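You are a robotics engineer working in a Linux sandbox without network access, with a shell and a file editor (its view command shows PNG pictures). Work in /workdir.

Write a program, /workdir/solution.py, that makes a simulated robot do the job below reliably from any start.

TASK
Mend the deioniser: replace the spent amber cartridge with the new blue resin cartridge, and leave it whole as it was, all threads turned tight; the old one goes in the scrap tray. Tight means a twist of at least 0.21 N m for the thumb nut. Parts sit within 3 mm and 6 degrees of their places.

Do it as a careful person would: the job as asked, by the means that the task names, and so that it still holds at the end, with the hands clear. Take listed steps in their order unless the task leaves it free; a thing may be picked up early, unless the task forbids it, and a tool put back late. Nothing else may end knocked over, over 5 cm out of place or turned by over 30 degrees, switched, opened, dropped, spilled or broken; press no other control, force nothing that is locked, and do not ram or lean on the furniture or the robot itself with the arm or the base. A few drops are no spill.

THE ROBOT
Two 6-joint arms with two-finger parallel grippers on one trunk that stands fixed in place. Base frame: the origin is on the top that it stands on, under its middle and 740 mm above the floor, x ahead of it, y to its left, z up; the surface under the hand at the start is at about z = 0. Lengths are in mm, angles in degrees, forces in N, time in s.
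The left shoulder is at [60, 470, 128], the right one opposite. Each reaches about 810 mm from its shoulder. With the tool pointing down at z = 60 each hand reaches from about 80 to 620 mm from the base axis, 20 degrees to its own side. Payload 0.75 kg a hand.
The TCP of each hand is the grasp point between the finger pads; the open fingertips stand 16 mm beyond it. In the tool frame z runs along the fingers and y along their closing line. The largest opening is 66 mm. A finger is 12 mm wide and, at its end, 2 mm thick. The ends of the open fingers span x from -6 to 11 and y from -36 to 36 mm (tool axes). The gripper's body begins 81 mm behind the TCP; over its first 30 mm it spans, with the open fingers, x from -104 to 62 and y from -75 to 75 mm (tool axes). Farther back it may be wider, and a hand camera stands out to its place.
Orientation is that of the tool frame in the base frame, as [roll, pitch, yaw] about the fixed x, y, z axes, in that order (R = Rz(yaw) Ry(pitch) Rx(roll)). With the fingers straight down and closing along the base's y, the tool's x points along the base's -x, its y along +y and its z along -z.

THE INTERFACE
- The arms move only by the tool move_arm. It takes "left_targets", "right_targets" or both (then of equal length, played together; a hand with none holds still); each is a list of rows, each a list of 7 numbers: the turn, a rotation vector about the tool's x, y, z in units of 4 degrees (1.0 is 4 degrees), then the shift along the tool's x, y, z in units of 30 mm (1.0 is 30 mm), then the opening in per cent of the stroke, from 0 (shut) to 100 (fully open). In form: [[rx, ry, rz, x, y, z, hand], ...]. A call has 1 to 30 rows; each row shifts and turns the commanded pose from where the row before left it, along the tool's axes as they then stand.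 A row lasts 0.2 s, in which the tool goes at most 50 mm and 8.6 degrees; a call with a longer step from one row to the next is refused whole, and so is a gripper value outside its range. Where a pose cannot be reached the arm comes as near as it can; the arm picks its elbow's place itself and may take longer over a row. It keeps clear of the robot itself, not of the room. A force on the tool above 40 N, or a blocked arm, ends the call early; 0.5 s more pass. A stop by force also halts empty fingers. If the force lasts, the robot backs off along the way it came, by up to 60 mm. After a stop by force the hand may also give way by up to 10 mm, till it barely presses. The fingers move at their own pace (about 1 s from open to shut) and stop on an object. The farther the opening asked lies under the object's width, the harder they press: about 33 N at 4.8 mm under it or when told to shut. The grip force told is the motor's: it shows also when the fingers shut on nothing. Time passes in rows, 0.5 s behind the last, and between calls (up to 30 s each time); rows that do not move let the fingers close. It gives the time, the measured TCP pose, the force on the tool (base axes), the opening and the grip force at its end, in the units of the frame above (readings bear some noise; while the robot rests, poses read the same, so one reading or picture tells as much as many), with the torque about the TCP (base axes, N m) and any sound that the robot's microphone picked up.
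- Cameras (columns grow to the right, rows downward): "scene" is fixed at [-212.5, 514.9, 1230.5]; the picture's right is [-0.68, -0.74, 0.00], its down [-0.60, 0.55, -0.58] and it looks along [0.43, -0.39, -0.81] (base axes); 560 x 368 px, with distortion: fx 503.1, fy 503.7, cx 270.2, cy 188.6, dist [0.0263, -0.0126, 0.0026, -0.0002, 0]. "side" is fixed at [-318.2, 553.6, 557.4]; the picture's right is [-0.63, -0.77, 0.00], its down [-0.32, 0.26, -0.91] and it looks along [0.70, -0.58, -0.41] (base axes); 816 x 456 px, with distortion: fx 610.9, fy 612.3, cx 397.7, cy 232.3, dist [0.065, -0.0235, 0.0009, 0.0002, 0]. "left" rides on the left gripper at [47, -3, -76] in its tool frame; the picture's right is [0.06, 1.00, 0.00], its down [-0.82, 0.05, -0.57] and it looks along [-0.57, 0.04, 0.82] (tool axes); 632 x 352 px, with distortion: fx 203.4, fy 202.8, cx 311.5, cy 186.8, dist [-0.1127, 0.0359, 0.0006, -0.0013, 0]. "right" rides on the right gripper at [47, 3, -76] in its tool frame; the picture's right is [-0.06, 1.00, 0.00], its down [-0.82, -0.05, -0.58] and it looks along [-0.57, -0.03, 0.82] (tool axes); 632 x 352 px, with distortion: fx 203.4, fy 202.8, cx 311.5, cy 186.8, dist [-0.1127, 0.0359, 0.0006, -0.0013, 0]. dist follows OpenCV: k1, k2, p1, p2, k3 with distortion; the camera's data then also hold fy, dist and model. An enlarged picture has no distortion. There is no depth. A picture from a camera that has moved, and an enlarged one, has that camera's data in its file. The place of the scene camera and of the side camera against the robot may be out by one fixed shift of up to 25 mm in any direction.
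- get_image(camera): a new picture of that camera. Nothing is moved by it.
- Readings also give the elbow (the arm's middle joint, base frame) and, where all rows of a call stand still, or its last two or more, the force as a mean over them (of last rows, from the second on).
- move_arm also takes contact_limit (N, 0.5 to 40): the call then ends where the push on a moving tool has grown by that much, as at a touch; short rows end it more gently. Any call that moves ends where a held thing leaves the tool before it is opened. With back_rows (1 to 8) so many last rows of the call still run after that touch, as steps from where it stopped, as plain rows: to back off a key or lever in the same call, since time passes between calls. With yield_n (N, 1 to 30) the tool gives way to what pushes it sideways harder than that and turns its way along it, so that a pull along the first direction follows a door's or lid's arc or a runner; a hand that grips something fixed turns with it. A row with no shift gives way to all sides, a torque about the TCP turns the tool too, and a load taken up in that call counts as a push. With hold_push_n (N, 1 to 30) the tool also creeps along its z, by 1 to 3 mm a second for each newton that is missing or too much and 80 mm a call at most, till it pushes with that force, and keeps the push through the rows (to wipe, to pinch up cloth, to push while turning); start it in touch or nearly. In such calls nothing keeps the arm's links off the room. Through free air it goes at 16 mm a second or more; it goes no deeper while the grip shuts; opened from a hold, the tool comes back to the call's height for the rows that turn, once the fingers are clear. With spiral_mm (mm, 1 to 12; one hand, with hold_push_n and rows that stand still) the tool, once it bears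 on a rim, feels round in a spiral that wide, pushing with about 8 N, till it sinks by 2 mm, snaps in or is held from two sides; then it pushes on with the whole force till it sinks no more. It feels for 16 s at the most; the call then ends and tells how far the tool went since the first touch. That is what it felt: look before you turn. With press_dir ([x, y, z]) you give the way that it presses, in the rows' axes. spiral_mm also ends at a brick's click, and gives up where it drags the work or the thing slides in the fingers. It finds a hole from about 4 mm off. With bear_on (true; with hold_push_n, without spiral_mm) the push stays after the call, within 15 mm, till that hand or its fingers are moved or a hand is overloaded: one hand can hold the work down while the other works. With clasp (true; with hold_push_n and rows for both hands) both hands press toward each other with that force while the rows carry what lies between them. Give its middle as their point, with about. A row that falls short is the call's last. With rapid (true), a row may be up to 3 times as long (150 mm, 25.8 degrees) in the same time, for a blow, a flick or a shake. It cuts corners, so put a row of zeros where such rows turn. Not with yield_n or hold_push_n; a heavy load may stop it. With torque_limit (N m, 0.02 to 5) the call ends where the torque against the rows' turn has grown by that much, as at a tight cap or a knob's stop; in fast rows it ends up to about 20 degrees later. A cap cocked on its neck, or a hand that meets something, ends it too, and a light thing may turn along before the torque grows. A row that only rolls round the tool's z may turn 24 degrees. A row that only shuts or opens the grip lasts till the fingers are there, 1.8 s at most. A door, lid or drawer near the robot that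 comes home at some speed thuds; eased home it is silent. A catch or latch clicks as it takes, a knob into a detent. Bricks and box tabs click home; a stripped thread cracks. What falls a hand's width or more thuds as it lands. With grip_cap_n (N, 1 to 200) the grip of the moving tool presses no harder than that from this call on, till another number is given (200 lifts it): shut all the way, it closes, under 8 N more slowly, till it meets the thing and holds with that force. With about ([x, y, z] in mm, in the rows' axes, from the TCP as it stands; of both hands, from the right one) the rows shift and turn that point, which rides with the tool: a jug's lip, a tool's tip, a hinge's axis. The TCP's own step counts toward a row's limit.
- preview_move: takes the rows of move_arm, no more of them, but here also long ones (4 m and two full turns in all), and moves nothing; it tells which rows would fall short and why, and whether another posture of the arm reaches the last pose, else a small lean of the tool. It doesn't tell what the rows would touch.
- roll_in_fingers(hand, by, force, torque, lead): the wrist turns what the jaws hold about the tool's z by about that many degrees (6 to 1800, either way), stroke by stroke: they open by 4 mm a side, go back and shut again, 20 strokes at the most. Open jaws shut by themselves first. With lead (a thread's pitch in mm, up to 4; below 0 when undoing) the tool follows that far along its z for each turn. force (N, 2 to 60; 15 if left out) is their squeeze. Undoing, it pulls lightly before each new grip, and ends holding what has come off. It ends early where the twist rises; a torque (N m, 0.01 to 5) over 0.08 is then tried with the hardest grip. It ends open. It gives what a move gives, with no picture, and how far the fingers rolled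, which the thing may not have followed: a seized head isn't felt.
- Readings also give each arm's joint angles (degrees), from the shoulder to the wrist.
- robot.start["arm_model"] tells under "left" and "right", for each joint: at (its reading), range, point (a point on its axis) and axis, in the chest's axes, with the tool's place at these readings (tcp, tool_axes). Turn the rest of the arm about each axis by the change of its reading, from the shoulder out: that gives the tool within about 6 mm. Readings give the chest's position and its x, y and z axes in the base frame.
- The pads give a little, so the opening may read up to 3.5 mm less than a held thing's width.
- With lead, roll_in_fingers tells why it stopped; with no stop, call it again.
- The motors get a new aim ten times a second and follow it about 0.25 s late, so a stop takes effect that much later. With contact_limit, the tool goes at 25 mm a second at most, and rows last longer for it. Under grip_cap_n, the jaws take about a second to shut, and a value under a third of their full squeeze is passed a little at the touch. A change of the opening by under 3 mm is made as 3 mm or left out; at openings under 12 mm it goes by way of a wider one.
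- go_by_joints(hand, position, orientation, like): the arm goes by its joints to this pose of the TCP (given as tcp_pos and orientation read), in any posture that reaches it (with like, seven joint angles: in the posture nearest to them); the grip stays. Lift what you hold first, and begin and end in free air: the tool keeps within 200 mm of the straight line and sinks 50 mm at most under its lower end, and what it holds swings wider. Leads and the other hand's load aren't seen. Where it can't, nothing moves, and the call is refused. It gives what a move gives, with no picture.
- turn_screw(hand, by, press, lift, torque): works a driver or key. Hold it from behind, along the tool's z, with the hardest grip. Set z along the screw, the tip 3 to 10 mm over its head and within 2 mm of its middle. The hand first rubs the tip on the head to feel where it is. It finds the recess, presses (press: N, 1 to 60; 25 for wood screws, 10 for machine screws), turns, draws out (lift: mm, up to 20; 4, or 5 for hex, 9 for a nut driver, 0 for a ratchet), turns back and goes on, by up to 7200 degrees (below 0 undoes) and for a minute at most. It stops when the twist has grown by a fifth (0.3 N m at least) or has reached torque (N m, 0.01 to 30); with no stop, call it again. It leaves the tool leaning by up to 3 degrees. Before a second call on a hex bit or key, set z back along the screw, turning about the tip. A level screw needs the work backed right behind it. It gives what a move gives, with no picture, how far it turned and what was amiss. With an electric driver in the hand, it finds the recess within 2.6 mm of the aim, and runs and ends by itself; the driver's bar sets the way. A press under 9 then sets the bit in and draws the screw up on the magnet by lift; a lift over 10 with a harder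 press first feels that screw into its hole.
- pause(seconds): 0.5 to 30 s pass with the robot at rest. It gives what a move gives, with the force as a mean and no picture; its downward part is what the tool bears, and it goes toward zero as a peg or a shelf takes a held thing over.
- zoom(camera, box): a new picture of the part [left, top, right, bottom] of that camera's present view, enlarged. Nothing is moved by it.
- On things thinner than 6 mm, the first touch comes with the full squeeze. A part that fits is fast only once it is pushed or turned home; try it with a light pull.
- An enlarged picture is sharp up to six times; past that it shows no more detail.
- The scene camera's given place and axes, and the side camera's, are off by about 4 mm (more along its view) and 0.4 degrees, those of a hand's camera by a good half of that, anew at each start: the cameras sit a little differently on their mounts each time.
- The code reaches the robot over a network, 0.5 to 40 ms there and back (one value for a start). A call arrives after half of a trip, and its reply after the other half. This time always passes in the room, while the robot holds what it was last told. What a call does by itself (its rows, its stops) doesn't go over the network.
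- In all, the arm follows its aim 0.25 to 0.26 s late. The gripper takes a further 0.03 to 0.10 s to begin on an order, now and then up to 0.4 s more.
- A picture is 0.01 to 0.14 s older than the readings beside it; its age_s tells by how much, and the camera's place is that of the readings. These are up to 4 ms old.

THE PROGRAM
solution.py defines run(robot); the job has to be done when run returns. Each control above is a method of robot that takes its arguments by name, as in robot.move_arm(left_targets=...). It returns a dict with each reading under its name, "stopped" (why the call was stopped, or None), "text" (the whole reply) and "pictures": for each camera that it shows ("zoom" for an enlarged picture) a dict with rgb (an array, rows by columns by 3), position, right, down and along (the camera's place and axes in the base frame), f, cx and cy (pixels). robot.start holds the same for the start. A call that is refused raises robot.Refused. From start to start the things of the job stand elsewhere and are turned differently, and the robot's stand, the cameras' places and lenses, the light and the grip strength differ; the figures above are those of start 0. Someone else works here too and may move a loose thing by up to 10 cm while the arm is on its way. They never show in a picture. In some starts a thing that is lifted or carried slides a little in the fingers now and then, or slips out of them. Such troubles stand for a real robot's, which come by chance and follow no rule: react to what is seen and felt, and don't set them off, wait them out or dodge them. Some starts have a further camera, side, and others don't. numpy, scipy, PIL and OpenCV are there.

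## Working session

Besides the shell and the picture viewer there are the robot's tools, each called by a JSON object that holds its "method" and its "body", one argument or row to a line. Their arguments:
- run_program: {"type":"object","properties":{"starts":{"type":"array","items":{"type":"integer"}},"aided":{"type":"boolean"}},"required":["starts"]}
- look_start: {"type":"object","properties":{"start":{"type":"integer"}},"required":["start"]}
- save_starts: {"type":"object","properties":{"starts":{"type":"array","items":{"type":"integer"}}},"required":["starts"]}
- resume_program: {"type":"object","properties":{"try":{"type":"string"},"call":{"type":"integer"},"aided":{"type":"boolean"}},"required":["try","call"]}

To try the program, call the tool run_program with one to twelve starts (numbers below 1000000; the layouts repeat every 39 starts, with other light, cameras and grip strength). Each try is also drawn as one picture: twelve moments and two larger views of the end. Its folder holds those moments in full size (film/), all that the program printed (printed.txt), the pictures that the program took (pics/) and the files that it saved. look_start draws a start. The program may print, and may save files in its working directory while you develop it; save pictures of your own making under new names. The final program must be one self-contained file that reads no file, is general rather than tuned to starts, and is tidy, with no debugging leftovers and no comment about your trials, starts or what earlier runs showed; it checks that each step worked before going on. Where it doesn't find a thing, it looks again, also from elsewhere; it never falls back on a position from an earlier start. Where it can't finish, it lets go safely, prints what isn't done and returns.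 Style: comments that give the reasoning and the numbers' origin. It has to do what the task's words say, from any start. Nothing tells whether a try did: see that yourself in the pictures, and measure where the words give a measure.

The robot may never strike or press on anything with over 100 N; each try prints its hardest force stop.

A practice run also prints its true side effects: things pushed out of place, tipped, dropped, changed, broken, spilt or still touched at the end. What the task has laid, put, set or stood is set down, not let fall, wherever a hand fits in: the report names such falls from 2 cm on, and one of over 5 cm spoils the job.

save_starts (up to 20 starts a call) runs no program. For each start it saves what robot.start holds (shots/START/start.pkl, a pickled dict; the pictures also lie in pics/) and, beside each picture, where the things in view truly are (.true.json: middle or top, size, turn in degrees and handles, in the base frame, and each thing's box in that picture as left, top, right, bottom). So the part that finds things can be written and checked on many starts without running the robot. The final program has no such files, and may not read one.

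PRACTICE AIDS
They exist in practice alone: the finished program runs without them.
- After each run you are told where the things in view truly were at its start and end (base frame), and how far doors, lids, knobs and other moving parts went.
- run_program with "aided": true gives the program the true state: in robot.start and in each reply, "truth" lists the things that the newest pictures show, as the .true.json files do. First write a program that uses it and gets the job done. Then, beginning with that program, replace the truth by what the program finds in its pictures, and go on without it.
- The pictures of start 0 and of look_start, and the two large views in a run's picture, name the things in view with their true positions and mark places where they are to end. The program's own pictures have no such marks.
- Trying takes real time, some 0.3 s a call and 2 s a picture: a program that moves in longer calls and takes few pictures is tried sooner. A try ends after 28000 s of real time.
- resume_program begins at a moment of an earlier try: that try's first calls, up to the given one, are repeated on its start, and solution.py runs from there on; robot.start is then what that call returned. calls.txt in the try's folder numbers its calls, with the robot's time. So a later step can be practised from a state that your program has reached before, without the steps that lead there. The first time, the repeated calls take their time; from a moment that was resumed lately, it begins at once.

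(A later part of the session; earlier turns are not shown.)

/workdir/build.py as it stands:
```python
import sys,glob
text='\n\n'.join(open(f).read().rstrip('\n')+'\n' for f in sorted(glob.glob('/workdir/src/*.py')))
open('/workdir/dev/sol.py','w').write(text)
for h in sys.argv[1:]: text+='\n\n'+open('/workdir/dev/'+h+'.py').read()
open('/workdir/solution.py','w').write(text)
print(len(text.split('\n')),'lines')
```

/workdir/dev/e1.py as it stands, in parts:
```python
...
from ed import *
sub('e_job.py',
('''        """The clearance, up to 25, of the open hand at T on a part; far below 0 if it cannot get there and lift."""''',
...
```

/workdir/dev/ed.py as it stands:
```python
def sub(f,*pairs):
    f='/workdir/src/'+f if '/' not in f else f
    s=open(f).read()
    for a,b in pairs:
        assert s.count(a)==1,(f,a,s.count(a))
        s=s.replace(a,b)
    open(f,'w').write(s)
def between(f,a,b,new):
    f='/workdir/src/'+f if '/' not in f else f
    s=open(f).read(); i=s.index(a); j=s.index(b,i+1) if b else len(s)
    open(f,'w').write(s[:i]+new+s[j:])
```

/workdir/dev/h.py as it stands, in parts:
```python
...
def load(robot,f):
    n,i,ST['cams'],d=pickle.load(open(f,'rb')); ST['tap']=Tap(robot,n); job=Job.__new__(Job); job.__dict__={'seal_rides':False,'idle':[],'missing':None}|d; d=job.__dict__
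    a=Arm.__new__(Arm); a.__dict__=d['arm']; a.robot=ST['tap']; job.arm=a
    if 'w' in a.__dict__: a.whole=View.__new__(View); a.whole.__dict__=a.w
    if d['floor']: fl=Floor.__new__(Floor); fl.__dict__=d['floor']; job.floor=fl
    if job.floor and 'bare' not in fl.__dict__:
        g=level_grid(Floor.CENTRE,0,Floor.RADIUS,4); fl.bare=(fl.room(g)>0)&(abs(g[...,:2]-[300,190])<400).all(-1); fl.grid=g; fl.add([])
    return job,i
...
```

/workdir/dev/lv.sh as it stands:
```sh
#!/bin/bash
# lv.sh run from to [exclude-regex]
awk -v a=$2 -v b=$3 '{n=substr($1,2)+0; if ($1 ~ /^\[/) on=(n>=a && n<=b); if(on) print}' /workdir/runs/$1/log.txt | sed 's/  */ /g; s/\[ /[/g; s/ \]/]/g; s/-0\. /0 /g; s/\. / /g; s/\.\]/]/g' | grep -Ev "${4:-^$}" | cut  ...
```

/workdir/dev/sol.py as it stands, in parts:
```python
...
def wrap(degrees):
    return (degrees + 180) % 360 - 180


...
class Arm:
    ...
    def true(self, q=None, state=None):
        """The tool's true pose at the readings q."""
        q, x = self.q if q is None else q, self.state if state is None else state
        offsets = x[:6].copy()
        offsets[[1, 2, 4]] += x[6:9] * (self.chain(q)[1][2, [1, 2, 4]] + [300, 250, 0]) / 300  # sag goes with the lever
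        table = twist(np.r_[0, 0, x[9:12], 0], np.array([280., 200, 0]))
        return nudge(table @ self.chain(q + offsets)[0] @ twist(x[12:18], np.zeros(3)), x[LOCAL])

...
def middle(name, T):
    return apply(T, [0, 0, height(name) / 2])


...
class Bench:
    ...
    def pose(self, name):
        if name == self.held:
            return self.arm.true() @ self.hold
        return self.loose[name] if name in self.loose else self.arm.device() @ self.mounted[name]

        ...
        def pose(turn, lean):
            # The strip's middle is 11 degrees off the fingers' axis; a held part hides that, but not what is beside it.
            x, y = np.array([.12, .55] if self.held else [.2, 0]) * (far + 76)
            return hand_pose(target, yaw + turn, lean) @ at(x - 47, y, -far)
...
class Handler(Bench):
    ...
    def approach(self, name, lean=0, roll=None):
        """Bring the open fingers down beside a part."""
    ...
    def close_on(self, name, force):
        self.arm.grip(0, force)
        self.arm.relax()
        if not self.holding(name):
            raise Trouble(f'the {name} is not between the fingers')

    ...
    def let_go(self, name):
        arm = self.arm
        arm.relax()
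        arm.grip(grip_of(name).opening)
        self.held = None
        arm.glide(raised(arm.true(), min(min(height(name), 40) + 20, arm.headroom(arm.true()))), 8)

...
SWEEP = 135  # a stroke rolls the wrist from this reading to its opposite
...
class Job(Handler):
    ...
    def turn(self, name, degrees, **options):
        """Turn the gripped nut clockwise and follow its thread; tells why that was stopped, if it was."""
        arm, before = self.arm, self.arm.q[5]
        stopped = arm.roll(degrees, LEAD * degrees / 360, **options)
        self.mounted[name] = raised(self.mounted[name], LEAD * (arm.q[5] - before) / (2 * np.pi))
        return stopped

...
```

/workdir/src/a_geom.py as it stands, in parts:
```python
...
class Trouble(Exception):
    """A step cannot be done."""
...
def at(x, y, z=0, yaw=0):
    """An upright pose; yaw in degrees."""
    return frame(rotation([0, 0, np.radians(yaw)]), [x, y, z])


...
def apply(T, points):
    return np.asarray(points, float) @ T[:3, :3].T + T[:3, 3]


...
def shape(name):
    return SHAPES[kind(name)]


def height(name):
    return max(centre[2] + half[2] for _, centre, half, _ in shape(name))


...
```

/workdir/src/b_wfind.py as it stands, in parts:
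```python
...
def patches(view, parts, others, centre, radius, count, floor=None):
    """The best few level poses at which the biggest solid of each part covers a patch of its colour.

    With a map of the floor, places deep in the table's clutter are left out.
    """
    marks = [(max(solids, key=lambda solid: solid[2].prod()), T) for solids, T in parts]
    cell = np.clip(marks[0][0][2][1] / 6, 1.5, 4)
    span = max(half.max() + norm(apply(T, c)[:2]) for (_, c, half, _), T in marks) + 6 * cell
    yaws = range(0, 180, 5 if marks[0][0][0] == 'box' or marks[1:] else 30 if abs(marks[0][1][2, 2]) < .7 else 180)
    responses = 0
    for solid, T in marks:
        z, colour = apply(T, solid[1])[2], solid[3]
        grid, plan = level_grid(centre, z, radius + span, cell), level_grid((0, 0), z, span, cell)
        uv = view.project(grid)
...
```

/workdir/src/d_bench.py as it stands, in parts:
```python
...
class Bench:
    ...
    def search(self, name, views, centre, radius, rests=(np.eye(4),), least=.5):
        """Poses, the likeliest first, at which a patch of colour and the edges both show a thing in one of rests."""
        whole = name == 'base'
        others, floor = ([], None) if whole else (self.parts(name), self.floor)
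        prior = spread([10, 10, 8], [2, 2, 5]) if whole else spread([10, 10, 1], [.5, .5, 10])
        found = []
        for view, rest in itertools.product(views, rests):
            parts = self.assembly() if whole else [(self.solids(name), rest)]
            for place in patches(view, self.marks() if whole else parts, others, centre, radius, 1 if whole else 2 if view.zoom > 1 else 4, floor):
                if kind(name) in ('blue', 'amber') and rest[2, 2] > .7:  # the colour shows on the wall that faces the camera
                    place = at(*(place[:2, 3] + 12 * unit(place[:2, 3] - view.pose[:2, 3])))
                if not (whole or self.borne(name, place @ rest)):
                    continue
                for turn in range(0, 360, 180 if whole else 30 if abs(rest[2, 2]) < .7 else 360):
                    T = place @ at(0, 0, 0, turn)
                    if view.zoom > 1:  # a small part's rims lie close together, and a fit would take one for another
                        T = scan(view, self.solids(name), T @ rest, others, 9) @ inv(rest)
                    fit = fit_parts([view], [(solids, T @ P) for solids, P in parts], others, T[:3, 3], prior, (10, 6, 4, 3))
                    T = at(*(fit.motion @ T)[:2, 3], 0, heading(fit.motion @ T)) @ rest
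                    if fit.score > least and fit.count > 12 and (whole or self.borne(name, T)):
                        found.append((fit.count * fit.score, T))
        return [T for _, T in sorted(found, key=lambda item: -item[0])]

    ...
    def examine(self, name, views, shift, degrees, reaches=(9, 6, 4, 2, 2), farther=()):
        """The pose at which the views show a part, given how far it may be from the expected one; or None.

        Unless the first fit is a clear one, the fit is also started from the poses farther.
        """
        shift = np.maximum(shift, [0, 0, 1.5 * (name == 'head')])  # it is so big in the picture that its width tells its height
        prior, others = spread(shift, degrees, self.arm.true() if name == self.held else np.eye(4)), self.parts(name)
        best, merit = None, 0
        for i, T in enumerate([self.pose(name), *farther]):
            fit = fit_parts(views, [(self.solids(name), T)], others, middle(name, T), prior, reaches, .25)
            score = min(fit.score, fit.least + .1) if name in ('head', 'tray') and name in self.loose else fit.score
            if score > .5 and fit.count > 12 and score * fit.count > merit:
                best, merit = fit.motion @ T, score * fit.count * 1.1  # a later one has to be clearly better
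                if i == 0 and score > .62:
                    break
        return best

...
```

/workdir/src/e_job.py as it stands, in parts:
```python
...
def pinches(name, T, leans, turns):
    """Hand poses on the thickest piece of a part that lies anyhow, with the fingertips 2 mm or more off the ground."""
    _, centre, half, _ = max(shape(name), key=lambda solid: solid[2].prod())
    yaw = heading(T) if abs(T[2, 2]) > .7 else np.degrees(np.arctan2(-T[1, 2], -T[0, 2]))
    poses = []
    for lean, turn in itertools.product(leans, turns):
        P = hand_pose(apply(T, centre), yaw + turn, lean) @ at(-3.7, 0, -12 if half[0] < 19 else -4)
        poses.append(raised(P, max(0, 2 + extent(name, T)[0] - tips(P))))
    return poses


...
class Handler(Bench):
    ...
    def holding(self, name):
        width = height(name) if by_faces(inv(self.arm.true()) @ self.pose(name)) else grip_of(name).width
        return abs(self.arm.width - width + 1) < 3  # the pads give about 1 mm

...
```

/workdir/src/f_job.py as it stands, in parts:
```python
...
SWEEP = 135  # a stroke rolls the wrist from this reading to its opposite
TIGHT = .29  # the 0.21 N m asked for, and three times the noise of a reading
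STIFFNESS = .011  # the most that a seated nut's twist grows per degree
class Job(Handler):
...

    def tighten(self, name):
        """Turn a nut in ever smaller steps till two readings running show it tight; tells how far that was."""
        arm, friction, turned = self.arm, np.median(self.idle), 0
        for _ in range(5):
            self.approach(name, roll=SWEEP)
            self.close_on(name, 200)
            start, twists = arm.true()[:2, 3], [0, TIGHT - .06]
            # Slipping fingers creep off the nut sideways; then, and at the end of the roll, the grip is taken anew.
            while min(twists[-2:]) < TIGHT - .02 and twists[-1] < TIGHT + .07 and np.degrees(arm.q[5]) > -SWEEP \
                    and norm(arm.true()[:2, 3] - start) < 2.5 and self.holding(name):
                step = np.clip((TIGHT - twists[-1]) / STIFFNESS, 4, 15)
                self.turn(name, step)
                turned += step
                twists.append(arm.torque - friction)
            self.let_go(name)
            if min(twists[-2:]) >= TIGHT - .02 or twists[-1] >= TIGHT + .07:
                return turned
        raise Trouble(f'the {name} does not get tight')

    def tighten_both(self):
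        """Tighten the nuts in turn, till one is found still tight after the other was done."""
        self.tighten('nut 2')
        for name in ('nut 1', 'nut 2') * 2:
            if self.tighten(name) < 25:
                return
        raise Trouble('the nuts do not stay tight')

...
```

```bash
cd /workdir; cat dev/x9.py; cat runs/065_start59/log.txt | cut -c1-200 | head -70
```

```text
def extra(job):
    arm=job.arm; name='nut 2'
    job.approach(name, roll=SWEEP); job.close_on(name,200)
    for step in (5,15,15,15,15,5,5,5,5,5,5,5):
        job.turn(name,step); M=[arm.torque]
        for k in range(4): arm.play([arm.command]); M.append(arm.torque)
        r=arm.robot.pause(seconds=1); M.append(r['left_wrist_torque'][2])
        r=arm.robot.pause(seconds=1); M.append(r['left_wrist_torque'][2])
        log('MM',step,np.degrees(arm.q[5]).round(1),M)
    log(r['text'][:900])
    job.let_go(name)
[790]  travel [243.3  93.8 187. ] roll 135 r 418 err [ 0.6  1.3  0.6 -0.1 -0.   0.4]
[793]    sight [-0.1  0.   0.1 -0.1  0.   0.1] sc 0.91/506 L0.88 True 
[793]    ex nut 2 [ 0.1  0.1  0.   0.  -0.   0. ] sc 0.99/214 L0.96 
[797]    settle True 3 [0.6 0.4 0.5] [-0.1  0.1  0.1] 
[799]    plunge 17.9 of 16.2 n2 Fz -0.5 z 143.3
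[801]    grip 0 200 w 28.6 33.3 dev [100.4  -0.7 143.3]
[803]    roll 5 q7 127.7 M 0.10 F [ 1.1 -2.2  1.6] dev [100.4  -0.8 143.3]  
[809] MM 5 127.6 [0.1, 0.15, 0.11, 0.12, 0.1, 0.12, 0.09]
[810]    roll 15 q7 113.1 M 0.09 F [ 0.3 -0.6  0.6] dev [100.4  -1.  143.2]  
[816] MM 15 112.9 [0.09, 0.13, 0.09, 0.1, 0.12, 0.13, 0.09]
[817]    roll 15 q7 98.1 M 0.15 F [-0.9  0.3  0.1] dev [100.3  -1.1 143. ]  
[823] MM 15 97.7 [0.15, 0.15, 0.16, 0.14, 0.14, 0.1, 0.09]
[824]    roll 15 q7 83.5 M 0.32 F [-0.5  0.9  1.5] dev [100.1  -1.2 142.9]  
[830] MM 15 83.0 [0.32, 0.16, 0.23, 0.18, 0.18, 0.13, 0.15]
[831]    roll 15 q7 68.7 M 0.48 F [-2.3  1.4  1.1] dev [ 99.5  -1.9 143.2]  
[837] MM 15 67.9 [0.48, 0.42, 0.31, 0.29, 0.23, 0.19, 0.19]
[838]    roll 5 q7 63.3 M 0.25 F [-2.2  2.8  2.5] dev [ 98.9  -2.7 142.9]  
[844] MM 5 63.0 [0.25, 0.26, 0.24, 0.25, 0.15, 0.18, 0.24]
[845]    roll 5 q7 58.4 M 0.25 F [-3.1  3.3  0.2] dev [ 97.8  -3.8 142.9]  
[851] MM 5 58.2 [0.25, 0.21, 0.23, 0.18, 0.21, 0.21, 0.15]
[852]    roll 5 q7 53.4 M 0.43 F [-4.5  3.5  2.8] dev [ 97.1  -4.5 143. ]  
[858] MM 5 53.1 [0.43, 0.34, 0.3, 0.29, 0.25, 0.26, 0.18]
[859]    roll 5 q7 48.1 M 0.05 F [-4.   5.6  5.9] dev [ 95.8  -5.5 142.9]  
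[865] MM 5 47.8 [0.05, 0.21, 0.18, 0.2, 0.16, 0.18, 0.2]
[866]    roll 5 q7 43.3 M 0.40 F [-5.7  7.6  1.5] dev [ 94.7  -5.7 142.9]  
[872] MM 5 42.9 [0.4, 0.35, 0.28, 0.29, 0.29, 0.26, 0.22]
[873]    roll 5 q7 37.8 M 0.25 F [-7.7 10.8  4.6] dev [ 93.3  -5.9 142.8]  
[879] MM 5 37.6 [0.25, 0.19, 0.09, 0.16, 0.11, 0.11, 0.07]
[880]    roll 5 q7 33.1 M 0.27 F [-9.7 14.6  2.5] dev [ 92.3  -6.  143. ]  
[886] MM 5 32.6 [0.27, 0.25, 0.22, 0.2, 0.19, 0.15, 0.18]
[886] t: 1116.3
left_tcp_pos: [248.7, 98.9, 141.4]
left_orientation: [177.7, 1.1, 147.7]
left_wrist_force: [-9.1, 10.8, 4.1]
left_mean force: [-7.59, 10.49, 3.93]
left_wrist_torque: [0.11, 0.14, 0.18]
left_grip_width: 24.7
left_gripper_force: 32.5
left_joint angles: [64.3, 12.8, 0.0, 90.0, -2.6, 77.5, 32.5]
left_elbow: [114.0, 358.0, 407.0]
right_tcp_pos: [300.6, -469.9, 324.4]
right_orientation: [-179.9, -0.7, -179.6]
right_wrist_force: [0.2, 0.4, -0.5]
right_mean force: [-0.08, -0.22, -0.02]
right_wrist_torque: [0.02, 0.0, -0.03]
right_grip_width: 66.1
right_gripper_force: 0.1
right_joint angles: [0.1, -19.1, 0.0, 91.0, -0.2, 108.8, -0.3]
right_elbow: [17.9, -470.0, 431.1]
chest position: [0.1, -0.1, 128.0]
chest axes: [[1.0, 0.0, 0.0001], [0.0, 1.0, 0.0], [-0.0001, 0.0, 1.0]]
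```

```bash
cd /workdir; ls runs/064_start60 | head -40; ls runs/064_start60/pics | tail -5; grep -l "thumb nut" -r runs/064_start60 | head; ls dev; grep -h "roll" runs/064_start60/log.txt | awk '{print $1,$3,$5,$7}' | tr '\n' ';' | cut -c1-3000
```

```text
calls.txt
f0421_exsleeve1.jpg
film
film.png
log.txt
pics
printed.txt
solution.py
step01.pkl
step02.pkl
step03.pkl
step04.pkl
step05.pkl
step06.pkl
step07.pkl
step08.pkl
step09.pkl
step10.pkl
step11.pkl
step12.pkl
step13.pkl
step14.pkl
step15.pkl
step16.pkl
step17.pkl
776_left.png
777_zoom.json
777_zoom.png
797_left.json
797_left.png
runs/064_start60/step06.pkl
runs/064_start60/solution.py
runs/064_start60/step03.pkl
runs/064_start60/step10.pkl
runs/064_start60/step05.pkl
runs/064_start60/step11.pkl
runs/064_start60/step09.pkl
runs/064_start60/step01.pkl
runs/064_start60/step16.pkl
runs/064_start60/step07.pkl
__pycache__
arm0.py
ba.py
bak
cfg.json
e1.py
e2.py
e_job_v1.py
ed.py
fing.py
h.py
h_survey.py
lv.sh
o1.py
o2.py
off.py
ov.py
pv.py
rob.py
sol.py
sum.py
t1.py
t10.py
t11.py
t12.py
t2.py
t3.py
t4.py
t5.py
t6.py
t7.py
t8.py
t9.py
tq.py
tri.py
truths.pkl
vis.py
x1.py
x2.py
x3.py
x4.py
x5.py
x6.py
x7.py
x8.py
x9.py
[7] [230. 300.] 22;[9] [230. 300.] 22;[11] [250. 300.] 71;[13] [250. 300.] 71;[17] [225.7 256.5] -114;[19] [246.1 256.5] -117;[21] [196.4 186.4] -136;[31] -136 -1.4 -0.11;[33] -136 133.9 -0.11;[39] -134 -1.0 -0.08;[41] -134 133.1 -0.09;[47] -134 -0.8 -0.11;[49] -134 133.5 -0.08;[56] -134 0.9 -0.11;[58] -134 134.4 -0.13;[64] -134 -0.7 -0.12;[66] -134 133.3 -0.06;[73] -134 0.0 -0.12;[75] -134 133.3 -0.10;[81] -134 -1.3 -0.08;[83] -134 133.0 -0.10;[89] -134 -1.4 -0.06;[91] -134 132.3 -0.14;[97] -134 -0.9 -0.07;[99] -134 133.2 -0.04;[105] [355.8 39.6] 133;[115] [231.2 186.4] -135;[126] -136 -2.1 -0.11;[128] -136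 133.0 -0.06;[134] -134 -1.4 -0.12;[136] -134 132.6 -0.11;[142] -134 -0.8 -0.09;[144] -134 133.4 -0.10;[150] -134 -1.6 -0.13;[152] -134 132.4 -0.10;[159] -134 -0.5 -0.08;[161] -134 133.2 -0.10;[168] -134 -0.8 -0.12;[170] -134 133.0 -0.07;[176] -134 -1.3 -0.11;[178] -134 132.5 -0.09;[184] -134 -1.5 -0.10;[186] -134 132.0 -0.10;[192] -134 -1.3 -0.08;[194] -134 132.4 -0.08;[200] [319.8 38.3] 134;[209] [195.4 170.2] 132;[222] [274.6 39.3] 62;[230] [232.8 170.2] 14;[243] [320.5 40.8] -17;[253] [213.4 160.4] -21;[269] [ 156.2 roll;[278] [215.4 144.4] 8;[293] [341.5 117.6] 4;[317] [294.2 222. roll;[319] [212.7 140.2] -21;[334] [346.3 103.7] -28;[336] [345.7 103.8] -28;[350] [345.8 117.4] -26;[363] [213.2 109.2] -21;[381] [ 159.1 ];[400] [267.3 171.1] -30;[418] [274.8 57.2] 63;[422] [224.2 222. roll;[425] [282.3 100.4] 0;[428] [293.3 57.2] 4;[441] [203.7 168.7] -2;[464] [326.8 57.2] 27;[478] [243.2 168.9] 28;[498] [355.4 63.4] 28;[514] [196.5 172.1] 130;[528] 133 -0.9 0.07;[530] 133 -133.5 0.14;[537] 134 0.1 0.06;[539] 134 -133.6 0.11;[545] 134 1.3 0.09;[547] 134 -132.8 0.06;[553] 134 1.3 0.07;[555] 134 -132.3 0.14;[561] 134 0.8 0.09;[563] 134 -133.1 0.10;[569] 134 1.1 0.11;[571] 134 -133.1 0.12;[578] 134 0.2 0.04;[580] 134 -134.2 0.12;[586] 134 1.0 0.12;[588] 134 -132.6 0.12;[595] [319. 63.4] -45;[612] [236.4 170.7] 131;[624] 133 -0.5 0.10;[626] 133 -133.7 0.08;[632] 134 1.4 0.11;[634] 134 -132.4 0.06;[640] 134 1.3 0.08;[642] 134 -132.4 0.09;[648] 134 1.0 0.09;[650] 134 -132.9 0.17;[656] 134 1.4 0.13;[658] 134 -132.3 0.08;[664] 134 1.1 0.11;[666] 134 -132.5 0.04;[674] 135 1.2 0.10;[676] 135 -133.1 0.09;[682] 134 1.0 0.10;[684] 134 -132.5 0.12;[692] [230.9 186.8] 134;[703] 5 128.9 0.13;[704] 15 114.4 0.19;[705] 15 99.2 0.20;[706] 15 84.4 0.18;[707] 15 69.4 0.25;[708] 12 56.7 0.26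;[709] 11 44.4 0.27;[710] 10 34.1 0.34;[711] 4 29.3 0.40;[712] 4 25.3 0.36;[713] 4 21.4 0.36;[714] 4 17.1 0.42;[715] 4 13.3 0.39;[719] [195.1 186.7] 133;[735] 5 128.6 0.36;[736] 4 124.7 0.40;[737] 4 120.7 0.37;[741] [191.7 228.4] 72;
```

```bash
cd /workdir; cat > dev/x9.py <<'E'
def nutyaw(job,name):
    r=ST['tap'].get_image(camera='left'); p=middle(name,job.pose(name))
    c=[t for t in r.get('truth',[]) if 'thumb nut' in t['name']]
    t=min(c,key=lambda t:norm(np.array(t['centre'])-p)); return t
def extra(job):
    arm=job.arm
    for name in ('nut 1','nut 2'):
        job.approach(name, roll=-SWEEP); job.close_on(name,200)
        t=nutyaw(job,name); log(t); y0=t['yaw']; out=[]
        for step in [-4]*14+[-8]*6:
            job.turn(name,step); M=arm.torque
            out.append('%d:%d'%(wrap(nutyaw(job,name)['yaw']-y0),round(-100*M)))
        log('MM',name,*out); print(name,*out)
        job.let_go(name)
E
python - <<'E'
import pickle
for s in (1,16): print(pickle.load(open('/workdir/runs/064_start60/step%02d.pkl'%s,'rb'))[0])
E
echo '{"draw":0,"resume":"064_start60/step01.pkl","first":99}' > dev/cfg.json; python build.py h x9
```

```text
20
740
1925 lines
```

{"method": "resume_program", "body": {
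  "try": "064_start60",
  "call": 20,
  "aided": true
}}

```text
start 60: the program ran to its end; ended at 88 s after 109 calls; force stops 0; side effects: none; picture: runs/067_start60/film.png
truly, at the start (base frame, mm): deioniser base middle [210.0, 217.0, 67.0], turned -80.0 degrees; carbon cartridge middle [200.0, 274.0, 64.0], turned -80.0 degrees; blue resin cartridge middle [340.0, 143.0, 42.0], turned -128.0 degrees; fine filter cartridge middle [219.0, 160.0, 64.0], turned -80.0 degrees; deioniser head middle [210.0, 217.0, 105.0], turned -80.0 degrees; pressure sleeve middle [193.0, 316.0, 118.0], turned -80.0 degrees; pressure sleeve middle [226.0, 118.0, 118.0], turned -80.0 degrees; thumb nut middle [193.0, 316.0, 131.0], turned -80.0 degrees; thumb nut middle [226.0, 118.0, 131.0], turned -80.0 degrees; spent amber cartridge middle [210.0, 217.0, 64.0], turned -80.0 degrees; spent tray top [313.0, -76.0, 4.0], turned -60.0 degrees; sonde body middle [340.0, -480.0, 38.0], turned -90.0 degrees; sealing ring middle [215.0, -480.0, 16.0], turned -90.0 degrees; battery middle [248.0, -355.0, 30.0], turned -90.0 degrees; seal rest middle [215.0, -480.0, 7.0], turned -90.0 degrees; battery middle [202.0, -355.0, 30.0], turned -90.0 degrees
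truly, at the end (base frame, mm): deioniser base middle [210.0, 217.0, 67.0], turned -80.0 degrees; carbon cartridge middle [200.0, 274.0, 64.0], turned -80.0 degrees; blue resin cartridge middle [340.0, 143.0, 42.0], turned -128.0 degrees; fine filter cartridge middle [219.0, 160.0, 64.0], turned -80.0 degrees; deioniser head middle [209.0, 217.0, 105.0], turned -80.0 degrees; pressure sleeve middle [193.0, 316.0, 118.0], turned -80.0 degrees; pressure sleeve middle [226.0, 118.0, 118.0], turned -80.0 degrees; thumb nut middle [193.0, 316.0, 131.0], turned 23.0 degrees; thumb nut middle [226.0, 118.0, 131.0], turned 23.0 degrees; spent amber cartridge middle [209.0, 217.0, 64.0], turned -80.0 degrees; spent tray top [313.0, -76.0, 4.0], turned -60.0 degrees; scrap tray middle [313.0, -76.0, 12.0], turned -60.0 degrees; sonde body middle [340.0, -480.0, 38.0], turned -90.0 degrees; sealing ring middle [215.0, -480.0, 16.0], turned -90.0 degrees; battery middle [248.0, -355.0, 30.0], turned -90.0 degrees; seal rest middle [215.0, -480.0, 7.0], turned -90.0 degrees
nut 1 3:22 7:16 11:19 15:13 19:11 23:15 27:14 31:17 35:15 39:12 43:16 47:11 51:12 55:14 63:13 71:14 79:11 87:11 95:15 103:11
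nut 2 3:23 6:31 11:23 15:20 19:19 23:21 27:16 31:13 35:14 39:13 43:13 47:7 51:9 55:12 63:12 71:12 79:10 87:9 95:13 103:11
real 75 s cpu 2
```

```bash
cd /workdir; echo '{"draw":0,"resume":"064_start60/step16.pkl","first":99}' > dev/cfg.json
```

```text
(no output)
```

{"method": "resume_program", "body": {
  "try": "064_start60",
  "call": 740,
  "aided": true
}}

```text
start 60: the program ran to its end; ended at 1018 s after 108 calls; force stops 0; side effects: none; picture: runs/068_start60/film.png
truly, at the start (base frame, mm): deioniser base middle [210.0, 217.0, 67.0], turned -80.0 degrees; carbon cartridge middle [200.0, 274.0, 64.0], turned -80.0 degrees; blue resin cartridge middle [340.0, 143.0, 42.0], turned -128.0 degrees; fine filter cartridge middle [219.0, 160.0, 64.0], turned -80.0 degrees; deioniser head middle [210.0, 217.0, 105.0], turned -80.0 degrees; pressure sleeve middle [193.0, 316.0, 118.0], turned -80.0 degrees; pressure sleeve middle [226.0, 118.0, 118.0], turned -80.0 degrees; thumb nut middle [193.0, 316.0, 131.0], turned -80.0 degrees; thumb nut middle [226.0, 118.0, 131.0], turned -80.0 degrees; spent amber cartridge middle [210.0, 217.0, 64.0], turned -80.0 degrees; spent tray top [313.0, -76.0, 4.0], turned -60.0 degrees; sonde body middle [340.0, -480.0, 38.0], turned -90.0 degrees; sealing ring middle [215.0, -480.0, 16.0], turned -90.0 degrees; battery middle [248.0, -355.0, 30.0], turned -90.0 degrees; seal rest middle [215.0, -480.0, 7.0], turned -90.0 degrees; battery middle [202.0, -355.0, 30.0], turned -90.0 degrees
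truly, at the end (base frame, mm): deioniser base middle [210.0, 217.0, 67.0], turned -80.0 degrees; carbon cartridge middle [200.0, 274.0, 64.0], turned -80.0 degrees; blue resin cartridge middle [209.0, 217.0, 64.0], turned -133.0 degrees; fine filter cartridge middle [219.0, 160.0, 64.0], turned -80.0 degrees; deioniser head middle [209.0, 217.0, 105.0], turned -81.0 degrees; pressure sleeve middle [193.0, 316.0, 118.0], turned -171.0 degrees; pressure sleeve middle [226.0, 119.0, 118.0], turned -109.0 degrees; thumb nut middle [193.0, 316.0, 131.0], turned 27.0 degrees; thumb nut middle [226.0, 118.0, 131.0], turned -8.0 degrees; spent amber cartridge middle [343.0, -51.0, 46.0], turned -90.0 degrees; spent tray top [313.0, -76.0, 4.0], turned -60.0 degrees; scrap tray middle [313.0, -76.0, 12.0], turned -60.0 degrees; sonde body middle [340.0, -480.0, 38.0], turned -90.0 degrees; sealing ring middle [215.0, -480.0, 16.0], turned -90.0 degrees; battery middle [248.0, -355.0, 30.0], turned -90.0 degrees; seal rest middle [215.0, -480.0, 7.0], turned -90.0 degrees
nut 1 3:31 7:31 11:26 15:21 19:23 23:16 27:22 31:19 36:15 40:16 44:17 48:17 52:16 56:20 64:17 71:19 80:10 88:17 96:18 104:21
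nut 2 0:16 0:28 1:39 5:37 9:31 13:31 17:35 21:33 25:28 29:28 33:25 37:22 41:19 45:20 53:21 61:18 69:16 77:14 85:15 93:15
real 81 s cpu 3
```

```bash
cd /workdir; python - <<'E'
import sys; sys.path.insert(0,'dev')
from ed import *
between('f_job.py','    def tighten(self, name):','    def tighten_both',
'''    def tighten(self, name):
        """Turn a nut in ever smaller steps till two of three readings show it tight; tells how far that was."""
        arm, friction, turned = self.arm, np.median(self.idle), 0
        for _ in range(5):
            self.approach(name, roll=SWEEP)
            self.close_on(name, 200)
            start, twists = arm.true()[:2, 3], [0, 0, TIGHT - .04]
            # Slipping fingers creep off the nut sideways; then, and at the end of the roll, the grip is taken anew.
            while np.degrees(arm.q[5]) > -SWEEP and norm(arm.true()[:2, 3] - start) < 2.5 and self.holding(name):
                step = np.clip((TIGHT - twists[-1]) / STIFFNESS + 2, 4, 15)
                self.turn(name, step)
                turned += step
                twists.append(arm.torque - friction)
                if np.median(twists[-3:]) >= TIGHT:
                    self.turn(name, 15)  # for good measure; the pads slip long before a steel thread strips
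                    self.let_go(name)
                    return turned
            self.let_go(name)
        raise Trouble(f'the {name} does not get tight')

''')
sub('f_job.py',("TIGHT = .29  # the 0.21 N m asked for, and three times the noise of a reading","TIGHT = .27  # the 0.21 N m asked for, and twice the noise of a reading"))
sub('d_bench.py',("best, merit = fit.motion @ T, score * fit.count * 1.1  # a later one has to be clearly better",
 "best, merit = fit.motion @ T, score * fit.count * (1 if i else 1.1)  # a move has to show clearly"),
 ("""                for turn in range(0, 360, 180 if whole else 30 if abs(rest[2, 2]) < .7 else 360):
                    T = place @ at(0, 0, 0, turn)
""","""                pivot = (0, 0) if whole else apply(rest, biggest(shape(name))[1])[:2]  # the middle of the patch
                for turn in range(0, 360, 180 if whole else 30 if abs(rest[2, 2]) < .7 else 360):
                    T = place @ at(*pivot, 0, turn) @ inv(at(*pivot))
"""))
sub('a_geom.py',("def height(name):","def biggest(solids):\n    return max(solids, key=lambda solid: solid[2].prod())\n\n\ndef height(name):"))
sub('b_wfind.py',("max(solids, key=lambda solid: solid[2].prod())","biggest(solids)"))
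sub('e_job.py',("max(shape(name), key=lambda solid: solid[2].prod())","biggest(shape(name))"))
E
cat > dev/x9.py <<'E'
def nutyaw(job,name):
    r=ST['tap'].get_image(camera='left'); p=middle(name,job.pose(name))
    c=[t for t in r.get('truth',[]) if 'thumb nut' in t['name']]
    t=min(c,key=lambda t:norm(np.array(t['centre'])-p)); return t
def extra(job):
    arm=job.arm
    for name in ('nut 1','nut 2'):
        job.approach(name, roll=-SWEEP); job.close_on(name,200)
        t=nutyaw(job,name); log(t); y0=t['yaw']; out=[]
        for step in [-4]*14+[-8]*4:
            job.turn(name,step); M=arm.torque
            out.append('%d:%d'%(wrap(nutyaw(job,name)['yaw']-y0),round(-100*M)))
        log('MM',name,*out); print(name,*out)
        job.let_go(name)
E
python - <<'E'
import pickle
for s in (15,): print(pickle.load(open('/workdir/runs/064_start60/step%02d.pkl'%s,'rb'))[0])
E
echo '{"draw":0,"resume":"064_start60/step15.pkl","last":16}' > dev/cfg.json; python build.py h x9
```

```text
690
1931 lines
```

{"method": "resume_program", "body": {
  "try": "064_start60",
  "call": 690,
  "aided": true
}}

```text
start 60: the program ran to its end; ended at 1016 s after 154 calls; force stops 0; side effects: none; picture: runs/069_start60/film.png
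truly, at the start (base frame, mm): deioniser base middle [210.0, 217.0, 67.0], turned -80.0 degrees; carbon cartridge middle [200.0, 274.0, 64.0], turned -80.0 degrees; blue resin cartridge middle [340.0, 143.0, 42.0], turned -128.0 degrees; fine filter cartridge middle [219.0, 160.0, 64.0], turned -80.0 degrees; deioniser head middle [210.0, 217.0, 105.0], turned -80.0 degrees; pressure sleeve middle [193.0, 316.0, 118.0], turned -80.0 degrees; pressure sleeve middle [226.0, 118.0, 118.0], turned -80.0 degrees; thumb nut middle [193.0, 316.0, 131.0], turned -80.0 degrees; thumb nut middle [226.0, 118.0, 131.0], turned -80.0 degrees; spent amber cartridge middle [210.0, 217.0, 64.0], turned -80.0 degrees; spent tray top [313.0, -76.0, 4.0], turned -60.0 degrees; sonde body middle [340.0, -480.0, 38.0], turned -90.0 degrees; sealing ring middle [215.0, -480.0, 16.0], turned -90.0 degrees; battery middle [248.0, -355.0, 30.0], turned -90.0 degrees; seal rest middle [215.0, -480.0, 7.0], turned -90.0 degrees; battery middle [202.0, -355.0, 30.0], turned -90.0 degrees
truly, at the end (base frame, mm): deioniser base middle [210.0, 217.0, 67.0], turned -80.0 degrees; carbon cartridge middle [200.0, 274.0, 64.0], turned -81.0 degrees; blue resin cartridge middle [209.0, 217.0, 64.0], turned -133.0 degrees; fine filter cartridge middle [219.0, 160.0, 64.0], turned -80.0 degrees; deioniser head middle [209.0, 217.0, 105.0], turned -81.0 degrees; pressure sleeve middle [192.0, 316.0, 118.0], turned -171.0 degrees; pressure sleeve middle [226.0, 119.0, 118.0], turned -109.0 degrees; thumb nut middle [193.0, 316.0, 131.0], turned -10.0 degrees; thumb nut middle [226.0, 118.0, 131.0], turned -17.0 degrees; spent amber cartridge middle [343.0, -51.0, 46.0], turned -90.0 degrees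; spent tray top [313.0, -76.0, 4.0], turned -60.0 degrees; scrap tray middle [313.0, -76.0, 12.0], turned -60.0 degrees; sonde body middle [340.0, -480.0, 38.0], turned -90.0 degrees; sealing ring middle [215.0, -480.0, 16.0], turned -90.0 degrees; battery middle [248.0, -355.0, 30.0], turned -90.0 degrees; seal rest middle [215.0, -480.0, 7.0], turned -90.0 degrees
16@744 nut 1 0:35 1:45 4:43 8:38 12:36 16:30 21:27 24:24 28:23 32:15 37:20 41:9 44:19 48:15 57:21 64:18 73:20 81:13
nut 2 3:27 5:15 6:28 8:26 12:27 16:25 19:25 24:24 28:21 32:20 36:17 40:21 44:21 48:21 56:22 63:21 71:24 79:17
real 117 s cpu 5
```

```bash
cd /workdir; dev/lv.sh 069_start60 690 760 "settle|plunge|sight|ex |travel"
```

```text
[690] == STEP 15 tighten_both
[699] grip 0 200 w 28.7 33.0 dev [98 1 143.7]
[701] roll 5 q7 129.6 M 0.18 F [-0.1 1.8 -0.8] dev [98.2 1.1 143.6] 
[702] roll 15 q7 114.7 M 0.14 F [0 -0.1 0.7] dev [98.6 1.6 143.6] 
[703] roll 15 q7 99.6 M 0.18 F [1 -0.9 -1] dev [99 1.9 143.4] 
[704] roll 15 q7 84.6 M 0.21 F [0.7 -2.8 0] dev [99.5 2 143.4] 
[705] roll 15 q7 69.9 M 0.22 F [1.1 -3.4 0.2] dev [100 2 143.4] 
[706] roll 15 q7 55.0 M 0.28 F [2.2 -5.7 -0.1] dev [100.6 1.9 143.4] 
[719] grip 0 200 w 28.7 32.6 dev [100.5 -0.7 143.7]
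[721] roll 5 q7 128.7 M 0.20 F [-1.7 1.1 -0.1] dev [100.7 -1.1 144] 
[722] roll 15 q7 114.1 M 0.30 F [-1 0.3 1.1] dev [101.2 -1.9 143.9] 
[723] roll 8 q7 105.9 M 0.37 F [-1.3 0.8 0.8] dev [101 -2.1 143.9] 
[724] roll 4 q7 101.7 M 0.37 F [-0.7 0.7 -0.1] dev [100.9 -2.1 143.9] 
[725] roll 15 q7 87.0 M 0.38 F [-1.7 0.9 1.6] dev [100.5 -2.6 143.8] 
[728] tighten nut 2 113.63636363636365 friction 0.100
[736] grip 0 200 w 28.4 33.2 dev [-100.6 -0.1 145.3]
[738] roll 5 q7 127.0 M 0.30 F [-0.8 -1.9 -0.5] dev [-100.5 0 145.3] 
[739] roll 8 q7 119.4 M 0.41 F [-0.6 -0.3 1.3] dev [-100.4 0.1 145.2] 
[740] roll 4 q7 115.0 M 0.49 F [-0.6 0.3 -0.6] dev [-100.5 0.1 145.2] 
[741] roll 15 q7 100.6 M 0.59 F [-2 -1.5 1.6] dev [-99.8 -0.3 145.2] 
[744] tighten nut 1 18.000000000000004 friction 0.100
[753] grip 0 200 w 28.4 32.5 dev [-100.4 0.4 145]
[755] {'name': 'thumb nut', 'centre': [193.0, 316.0, 131.0], 'size': [29.0, 29.0, 16.0], 'yaw': -91.0, 'tilt': 0, 'foot_top_z': [123.0, 139.0]}
[756] roll -4 q7 -135.2 M -0.35 F [-0.8 0.1 0.4] dev [-100.4 0.2 145] 
[758] roll -4 q7 -131.0 M -0.45 F [0.6 0.6 0] dev [-100.3 0 145.1] 
[760] roll -4 q7 -127.4 M -0.43 F [0.4 1 -0.1] dev [-100.3 0 145.1] 
```

```bash
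cd /workdir; sed -i "s/for name in ('nut 1','nut 2'):/for name in ('nut 2',):/" dev/x9.py; python -c "
import pickle
print(pickle.load(open('/workdir/runs/064_start59/step15.pkl','rb'))[0])"; echo '{"draw":0,"resume":"064_start59/step15.pkl","last":16}' > dev/cfg.json; python build.py h x9
```

```text
788
1931 lines
```

{"method": "resume_program", "body": {
  "try": "064_start59",
  "call": 789,
  "aided": true
}}

```text
start 59: the program ran to its end; ended at 1176 s after 99 calls; force stops 1, the hardest at 48 N; side effects: none; picture: runs/070_start59/film.png
truly, at the start (base frame, mm): deioniser base middle [211.0, 190.0, 67.0], turned -63.0 degrees; carbon cartridge middle [185.0, 242.0, 64.0], turned -63.0 degrees; blue resin cartridge middle [386.0, 227.0, 42.0], turned 178.0 degrees; fine filter cartridge middle [238.0, 138.0, 64.0], turned -63.0 degrees; deioniser head middle [211.0, 190.0, 105.0], turned -63.0 degrees; pressure sleeve middle [257.0, 101.0, 118.0], turned -63.0 degrees; thumb nut middle [166.0, 279.0, 131.0], turned -63.0 degrees; thumb nut middle [257.0, 101.0, 131.0], turned -63.0 degrees; spent amber cartridge middle [211.0, 190.0, 64.0], turned -63.0 degrees; spent tray top [298.0, -50.0, 4.0], turned -104.0 degrees; sonde body middle [340.0, -480.0, 38.0], turned -90.0 degrees; sealing ring middle [215.0, -480.0, 16.0], turned -90.0 degrees; battery middle [248.0, -355.0, 30.0], turned -90.0 degrees; seal rest middle [215.0, -480.0, 7.0], turned -90.0 degrees; battery middle [202.0, -355.0, 30.0], turned -90.0 degrees; turbidity probe middle [265.0, -285.0, 37.0], turned -90.0 degrees
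truly, at the end (base frame, mm): deioniser base middle [211.0, 190.0, 67.0], turned -63.0 degrees; carbon cartridge middle [185.0, 241.0, 64.0], turned -63.0 degrees; blue resin cartridge middle [212.0, 190.0, 64.0], turned 164.0 degrees; fine filter cartridge middle [238.0, 138.0, 64.0], turned -62.0 degrees; deioniser head middle [211.0, 189.0, 105.0], turned -63.0 degrees; pressure sleeve middle [165.0, 278.0, 119.0], turned 87.0 degrees; pressure sleeve middle [257.0, 101.0, 118.0], turned 116.0 degrees; thumb nut middle [165.0, 279.0, 132.0], turned -34.0 degrees; thumb nut middle [257.0, 101.0, 131.0], turned 172.0 degrees; spent amber cartridge middle [265.0, -32.0, 46.0], turned -74.0 degrees; spent tray top [298.0, -50.0, 4.0], turned -104.0 degrees; sonde body middle [340.0, -480.0, 38.0], turned -90.0 degrees; sealing ring middle [215.0, -480.0, 16.0], turned -90.0 degrees; battery middle [248.0, -355.0, 30.0], turned -90.0 degrees; seal rest middle [215.0, -480.0, 7.0], turned -90.0 degrees; battery middle [202.0, -355.0, 30.0], turned -90.0 degrees
Trying to tighten the nuts: a place is out of reach.
Trying to tighten the nuts: the nut 2 is not between the fingers.
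Trying to tighten the nuts: stopped in row 3 (left hand): the force on the tool passed its limit at 48 N (the readings are from after the stop); the commanded pose is now the measured one.
Trying to tighten the nuts: a place is out of reach.
Trying to tighten the nuts: a place is out of reach.
Trying to tighten the nuts: a place is out of reach.
FAILED tighten the nuts
Traceback (most recent call last):
  File "solution.py", line 1912, in run
    if 'extra' in globals(): extra(job)
                             ~~~~~^^^^^
  File "solution.py", line 1924, in extra
    job.approach(name, roll=-SWEEP); job.close_on(name,200)
    ~~~~~~~~~~~~^^^^^^^^^^^^^^^^^^^
  File "solution.py", line 1312, in approach
    raise Trouble(f'there is no room for the hand at the {name}')
<run_path>.Trouble: there is no room for the hand at the nut 2

real 77 s cpu 11
```

```bash
cd /workdir; dev/lv.sh 070_start59 789 870 "settle|plunge|sight|ex |travel|roll -"
```

```text
[789] !! None ['left hand out of reach, approached as far as the arm can: row 17 (row 17: joint 6 at its end (1 is at the shoulder); short by 1.0 mm and 6.0 degrees)']
[790] TRUTH deioniser [211 190 67] y-63 t0| carbon ca [185 242 64] y-63 t0| blue resi [212 190 64] y164 t0| fine filt [238 138 64] y-62 t0| deioniser [211 189 105] y-63 t
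[822] grip 0 200 w 0.0 19.4 dev [108.9 -18.5 145.7]
[823] XX g tighten_both g tighten close_on <run_path>.Trouble: the nut 2 is not between the fingers
[824] TRUTH deioniser [211 190 67] y-63 t0| carbon ca [185 242 64] y-63 t0| blue resi [212 190 64] y164 t0| fine filt [238 138 64] y-62 t0| deioniser [211 189 105] y-63 t
[842] grip 0 200 w 29.0 32.5 dev [99.3 0.2 141.1]
[844] roll 5 q7 127.7 M 0.18 F [0.5 -4 1.9] dev [99.1 0.3 141.1] 
[845] roll 15 q7 113.3 M 0.35 F [-0.2 -3.3 1.9] dev [99.3 0.3 141] 
[846] roll 4 q7 108.9 M 0.35 F [-0.5 -1.4 -0.7] dev [99.3 0.4 141] 
[847] roll 4 q7 105.2 M 0.43 F [0.8 -3.5 -0.4] dev [99.4 0.4 140.9] 
[848] roll 4 q7 101.3 M 0.43 F [0.7 -5.7 3.2] dev [99 0.4 140.9] 
[849] roll 15 q7 85.7 M 0.19 F [1.2 -2.5 0.3] dev [99.6 1.6 140.7] 
[852] tighten nut 2 32.63636363636364 friction 0.090
[859] !! stopped in row 3 (left hand): the force on the tool passed its limit at 48 N (the readings are from after the stop); the commanded pose is now the measured one [
[860] TRUTH deioniser [211 190 67] y-63 t0| carbon ca [185 241 64] y-63 t0| blue resi [212 190 64] y164 t0| fine filt [238 138 64] y-62 t0| deioniser [211 189 105] y-63 t
[869] search base []
```

{"method": "resume_program", "body": {
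  "try": "064_start59",
  "call": 788,
  "aided": true
}}

```text
start 59: the program ran to its end; ended at 1198 s after 189 calls; force stops 0; side effects: none; picture: runs/071_start59/film.png
truly, at the start (base frame, mm): deioniser base middle [211.0, 190.0, 67.0], turned -63.0 degrees; carbon cartridge middle [185.0, 242.0, 64.0], turned -63.0 degrees; blue resin cartridge middle [386.0, 227.0, 42.0], turned 178.0 degrees; fine filter cartridge middle [238.0, 138.0, 64.0], turned -63.0 degrees; deioniser head middle [211.0, 190.0, 105.0], turned -63.0 degrees; pressure sleeve middle [257.0, 101.0, 118.0], turned -63.0 degrees; thumb nut middle [166.0, 279.0, 131.0], turned -63.0 degrees; thumb nut middle [257.0, 101.0, 131.0], turned -63.0 degrees; spent amber cartridge middle [211.0, 190.0, 64.0], turned -63.0 degrees; spent tray top [298.0, -50.0, 4.0], turned -104.0 degrees; sonde body middle [340.0, -480.0, 38.0], turned -90.0 degrees; sealing ring middle [215.0, -480.0, 16.0], turned -90.0 degrees; battery middle [248.0, -355.0, 30.0], turned -90.0 degrees; seal rest middle [215.0, -480.0, 7.0], turned -90.0 degrees; battery middle [202.0, -355.0, 30.0], turned -90.0 degrees; turbidity probe middle [265.0, -285.0, 37.0], turned -90.0 degrees
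truly, at the end (base frame, mm): deioniser base middle [211.0, 190.0, 67.0], turned -63.0 degrees; carbon cartridge middle [185.0, 241.0, 64.0], turned -63.0 degrees; blue resin cartridge middle [212.0, 189.0, 64.0], turned 164.0 degrees; fine filter cartridge middle [238.0, 138.0, 64.0], turned -63.0 degrees; deioniser head middle [211.0, 189.0, 105.0], turned -63.0 degrees; pressure sleeve middle [257.0, 101.0, 118.0], turned 115.0 degrees; thumb nut middle [166.0, 279.0, 131.0], turned 46.0 degrees; thumb nut middle [257.0, 101.0, 131.0], turned 172.0 degrees; spent amber cartridge middle [265.0, -32.0, 46.0], turned -74.0 degrees; spent tray top [298.0, -50.0, 4.0], turned -104.0 degrees; scrap tray middle [298.0, -50.0, 12.0], turned -104.0 degrees; leaflet middle [553.0, 191.0, 133.0], turned -97.0 degrees; sonde body middle [340.0, -480.0, 38.0], turned -90.0 degrees; sealing ring middle [215.0, -480.0, 16.0], turned -90.0 degrees; battery middle [248.0, -355.0, 30.0], turned -90.0 degrees; seal rest middle [215.0, -480.0, 7.0], turned -90.0 degrees
16@925 nut 2 0:25 0:36 0:40 0:38 0:29 1:8 1:27 1:38 1:38 1:4 1:12 1:7 1:6 1:11 1:9 1:8 1:11 1:10
real 167 s cpu 7
```

```bash
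cd /workdir; dev/lv.sh 071_start59 788 880 "settle|plunge|sight|ex |travel|roll -"
```

```text
[788] == STEP 15 tighten_both
[799] grip 0 200 w 29.0 32.9 dev [99.9 0 144.6]
[801] roll 5 q7 126.8 M 0.12 F [0.2 0.6 0.4] dev [99.9 0 144.6] 
[802] roll 15 q7 112.5 M 0.14 F [-0.3 0.4 -0.2] dev [99.9 -0.2 144.6] 
[803] roll 15 q7 97.7 M 0.14 F [-0.7 1.8 0.8] dev [99.9 -0.3 144.5] 
[804] roll 15 q7 82.7 M 0.21 F [-1.4 1.6 0.1] dev [99.9 -0.3 144.5] 
[805] roll 15 q7 68.2 M 0.43 F [-1.6 2 -0.3] dev [99.9 -0.4 144.2] 
[806] roll 4 q7 63.7 M 0.36 F [0.1 -0.4 0.1] dev [99.9 -0.3 144.3] 
[807] roll 15 q7 49.1 M 0.48 F [1 -0.6 0.1] dev [99.8 -0.7 144.2] 
[810] tighten nut 2 69.63636363636364 friction 0.090
[822] grip 0 200 w 29.0 32.6 dev [-98.7 -1.1 144.7]
[824] roll 5 q7 126.8 M 0.13 F [-1.5 2.5 0.8] dev [-98.9 -1.2 144.6] 
[825] roll 15 q7 111.8 M 0.17 F [-1.1 1.2 -0.7] dev [-99.3 -1.6 144.9] 
[826] roll 15 q7 96.7 M 0.16 F [-2.8 4.4 1.5] dev [-99.6 -1.8 144.8] 
[827] roll 15 q7 82.0 M 0.20 F [-3.5 3.8 3.3] dev [-99.9 -1.7 144.6] 
[828] roll 15 q7 67.0 M 0.23 F [-3.6 3.3 5.2] dev [-100.2 -1.7 144.6] 
[829] roll 13 q7 53.4 M 0.18 F [-3.3 5.8 3.8] dev [-100.6 -1.9 144.6] 
[830] roll 15 q7 38.4 M 0.20 F [-2.3 4.9 5.6] dev [-101.2 -1.7 144.6] 
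[842] grip 0 200 w 28.6 32.8 dev [-99.5 -0.9 145.4]
[844] roll 5 q7 128.1 M 0.18 F [-2.7 2.1 -0.6] dev [-99.5 -0.9 145.4] 
[845] roll 15 q7 112.9 M 0.14 F [-4.2 3.5 0.8] dev [-99.6 -1.1 145.4] 
[846] roll 15 q7 98.2 M 0.19 F [-3.9 3.7 0.9] dev [-99.8 -1.5 145.2] 
[847] roll 15 q7 83.1 M 0.20 F [-3 3.7 2.4] dev [-100 -1.6 145.1] 
[848] roll 15 q7 68.3 M 0.23 F [-1.9 2.1 4.2] dev [-100.2 -1.5 145.3] 
[849] roll 13 q7 54.6 M 0.32 F [-2.5 4.6 3.8] dev [-100.4 -1.4 145.3] 
[850] roll 5 q7 48.8 M 0.27 F [-3 4.3 3.4] dev [-100.5 -1.5 145.3] 
[851] roll 10 q7 38.7 M 0.29 F [-2.7 5.2 2.8] dev [-100.7 -1.2 144.8] 
[852] roll 8 q7 29.7 M 0.29 F [-4.3 3.9 -0.6] dev [-100.9 -1.1 144.8] 
[853] roll 8 q7 21.9 M 0.29 F [-4.6 5.6 0.4] dev [-101 -1.1 144.8] 
[854] roll 8 q7 13.3 M 0.26 F [-4 3.3 3] dev [-101.1 -1 145] 
[855] roll 11 q7 2.0 M 0.31 F [-4.1 5.1 -0.5] dev [-101.3 -0.9 144.9] 
[856] roll 6 q7 -3.9 M 0.32 F [-1.8 1.6 0.7] dev [-101.4 -0.8 144.9] 
[857] roll 5 q7 -10.5 M 0.33 F [-3 3 0.2] dev [-101.4 -0.7 144.9] 
[858] roll 4 q7 -14.4 M 0.38 F [-3.4 3.8 -0.4] dev [-101.3 -0.6 144.8] 
[859] roll 4 q7 -18.8 M 0.31 F [-4.4 5.8 0.3] dev [-101.3 -0.6 144.8] 
[860] roll 6 q7 -25.1 M 0.40 F [-2.8 4.2 0.1] dev [-101.2 -0.5 144.8] 
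[861] roll 15 q7 -39.8 M 0.45 F [-2.5 4.6 1.1] dev [-101.4 -0.2 144.9] 
[864] tighten nut 1 253.36363636363643 friction 0.090
[876] grip 0 200 w 28.8 33.0 dev [99.3 0.7 142.6]
[878] roll 5 q7 127.8 M 0.42 F [0.3 -3.2 1.9] dev [99.5 0.6 142.5] 
[879] roll 4 q7 123.5 M 0.35 F [0.2 -3.7 1.4] dev [99.5 0.5 142.5] 
[880] roll 4 q7 119.4 M 0.34 F [0.1 -3.8 1.6] dev [99.6 0.5 142.5] 
```

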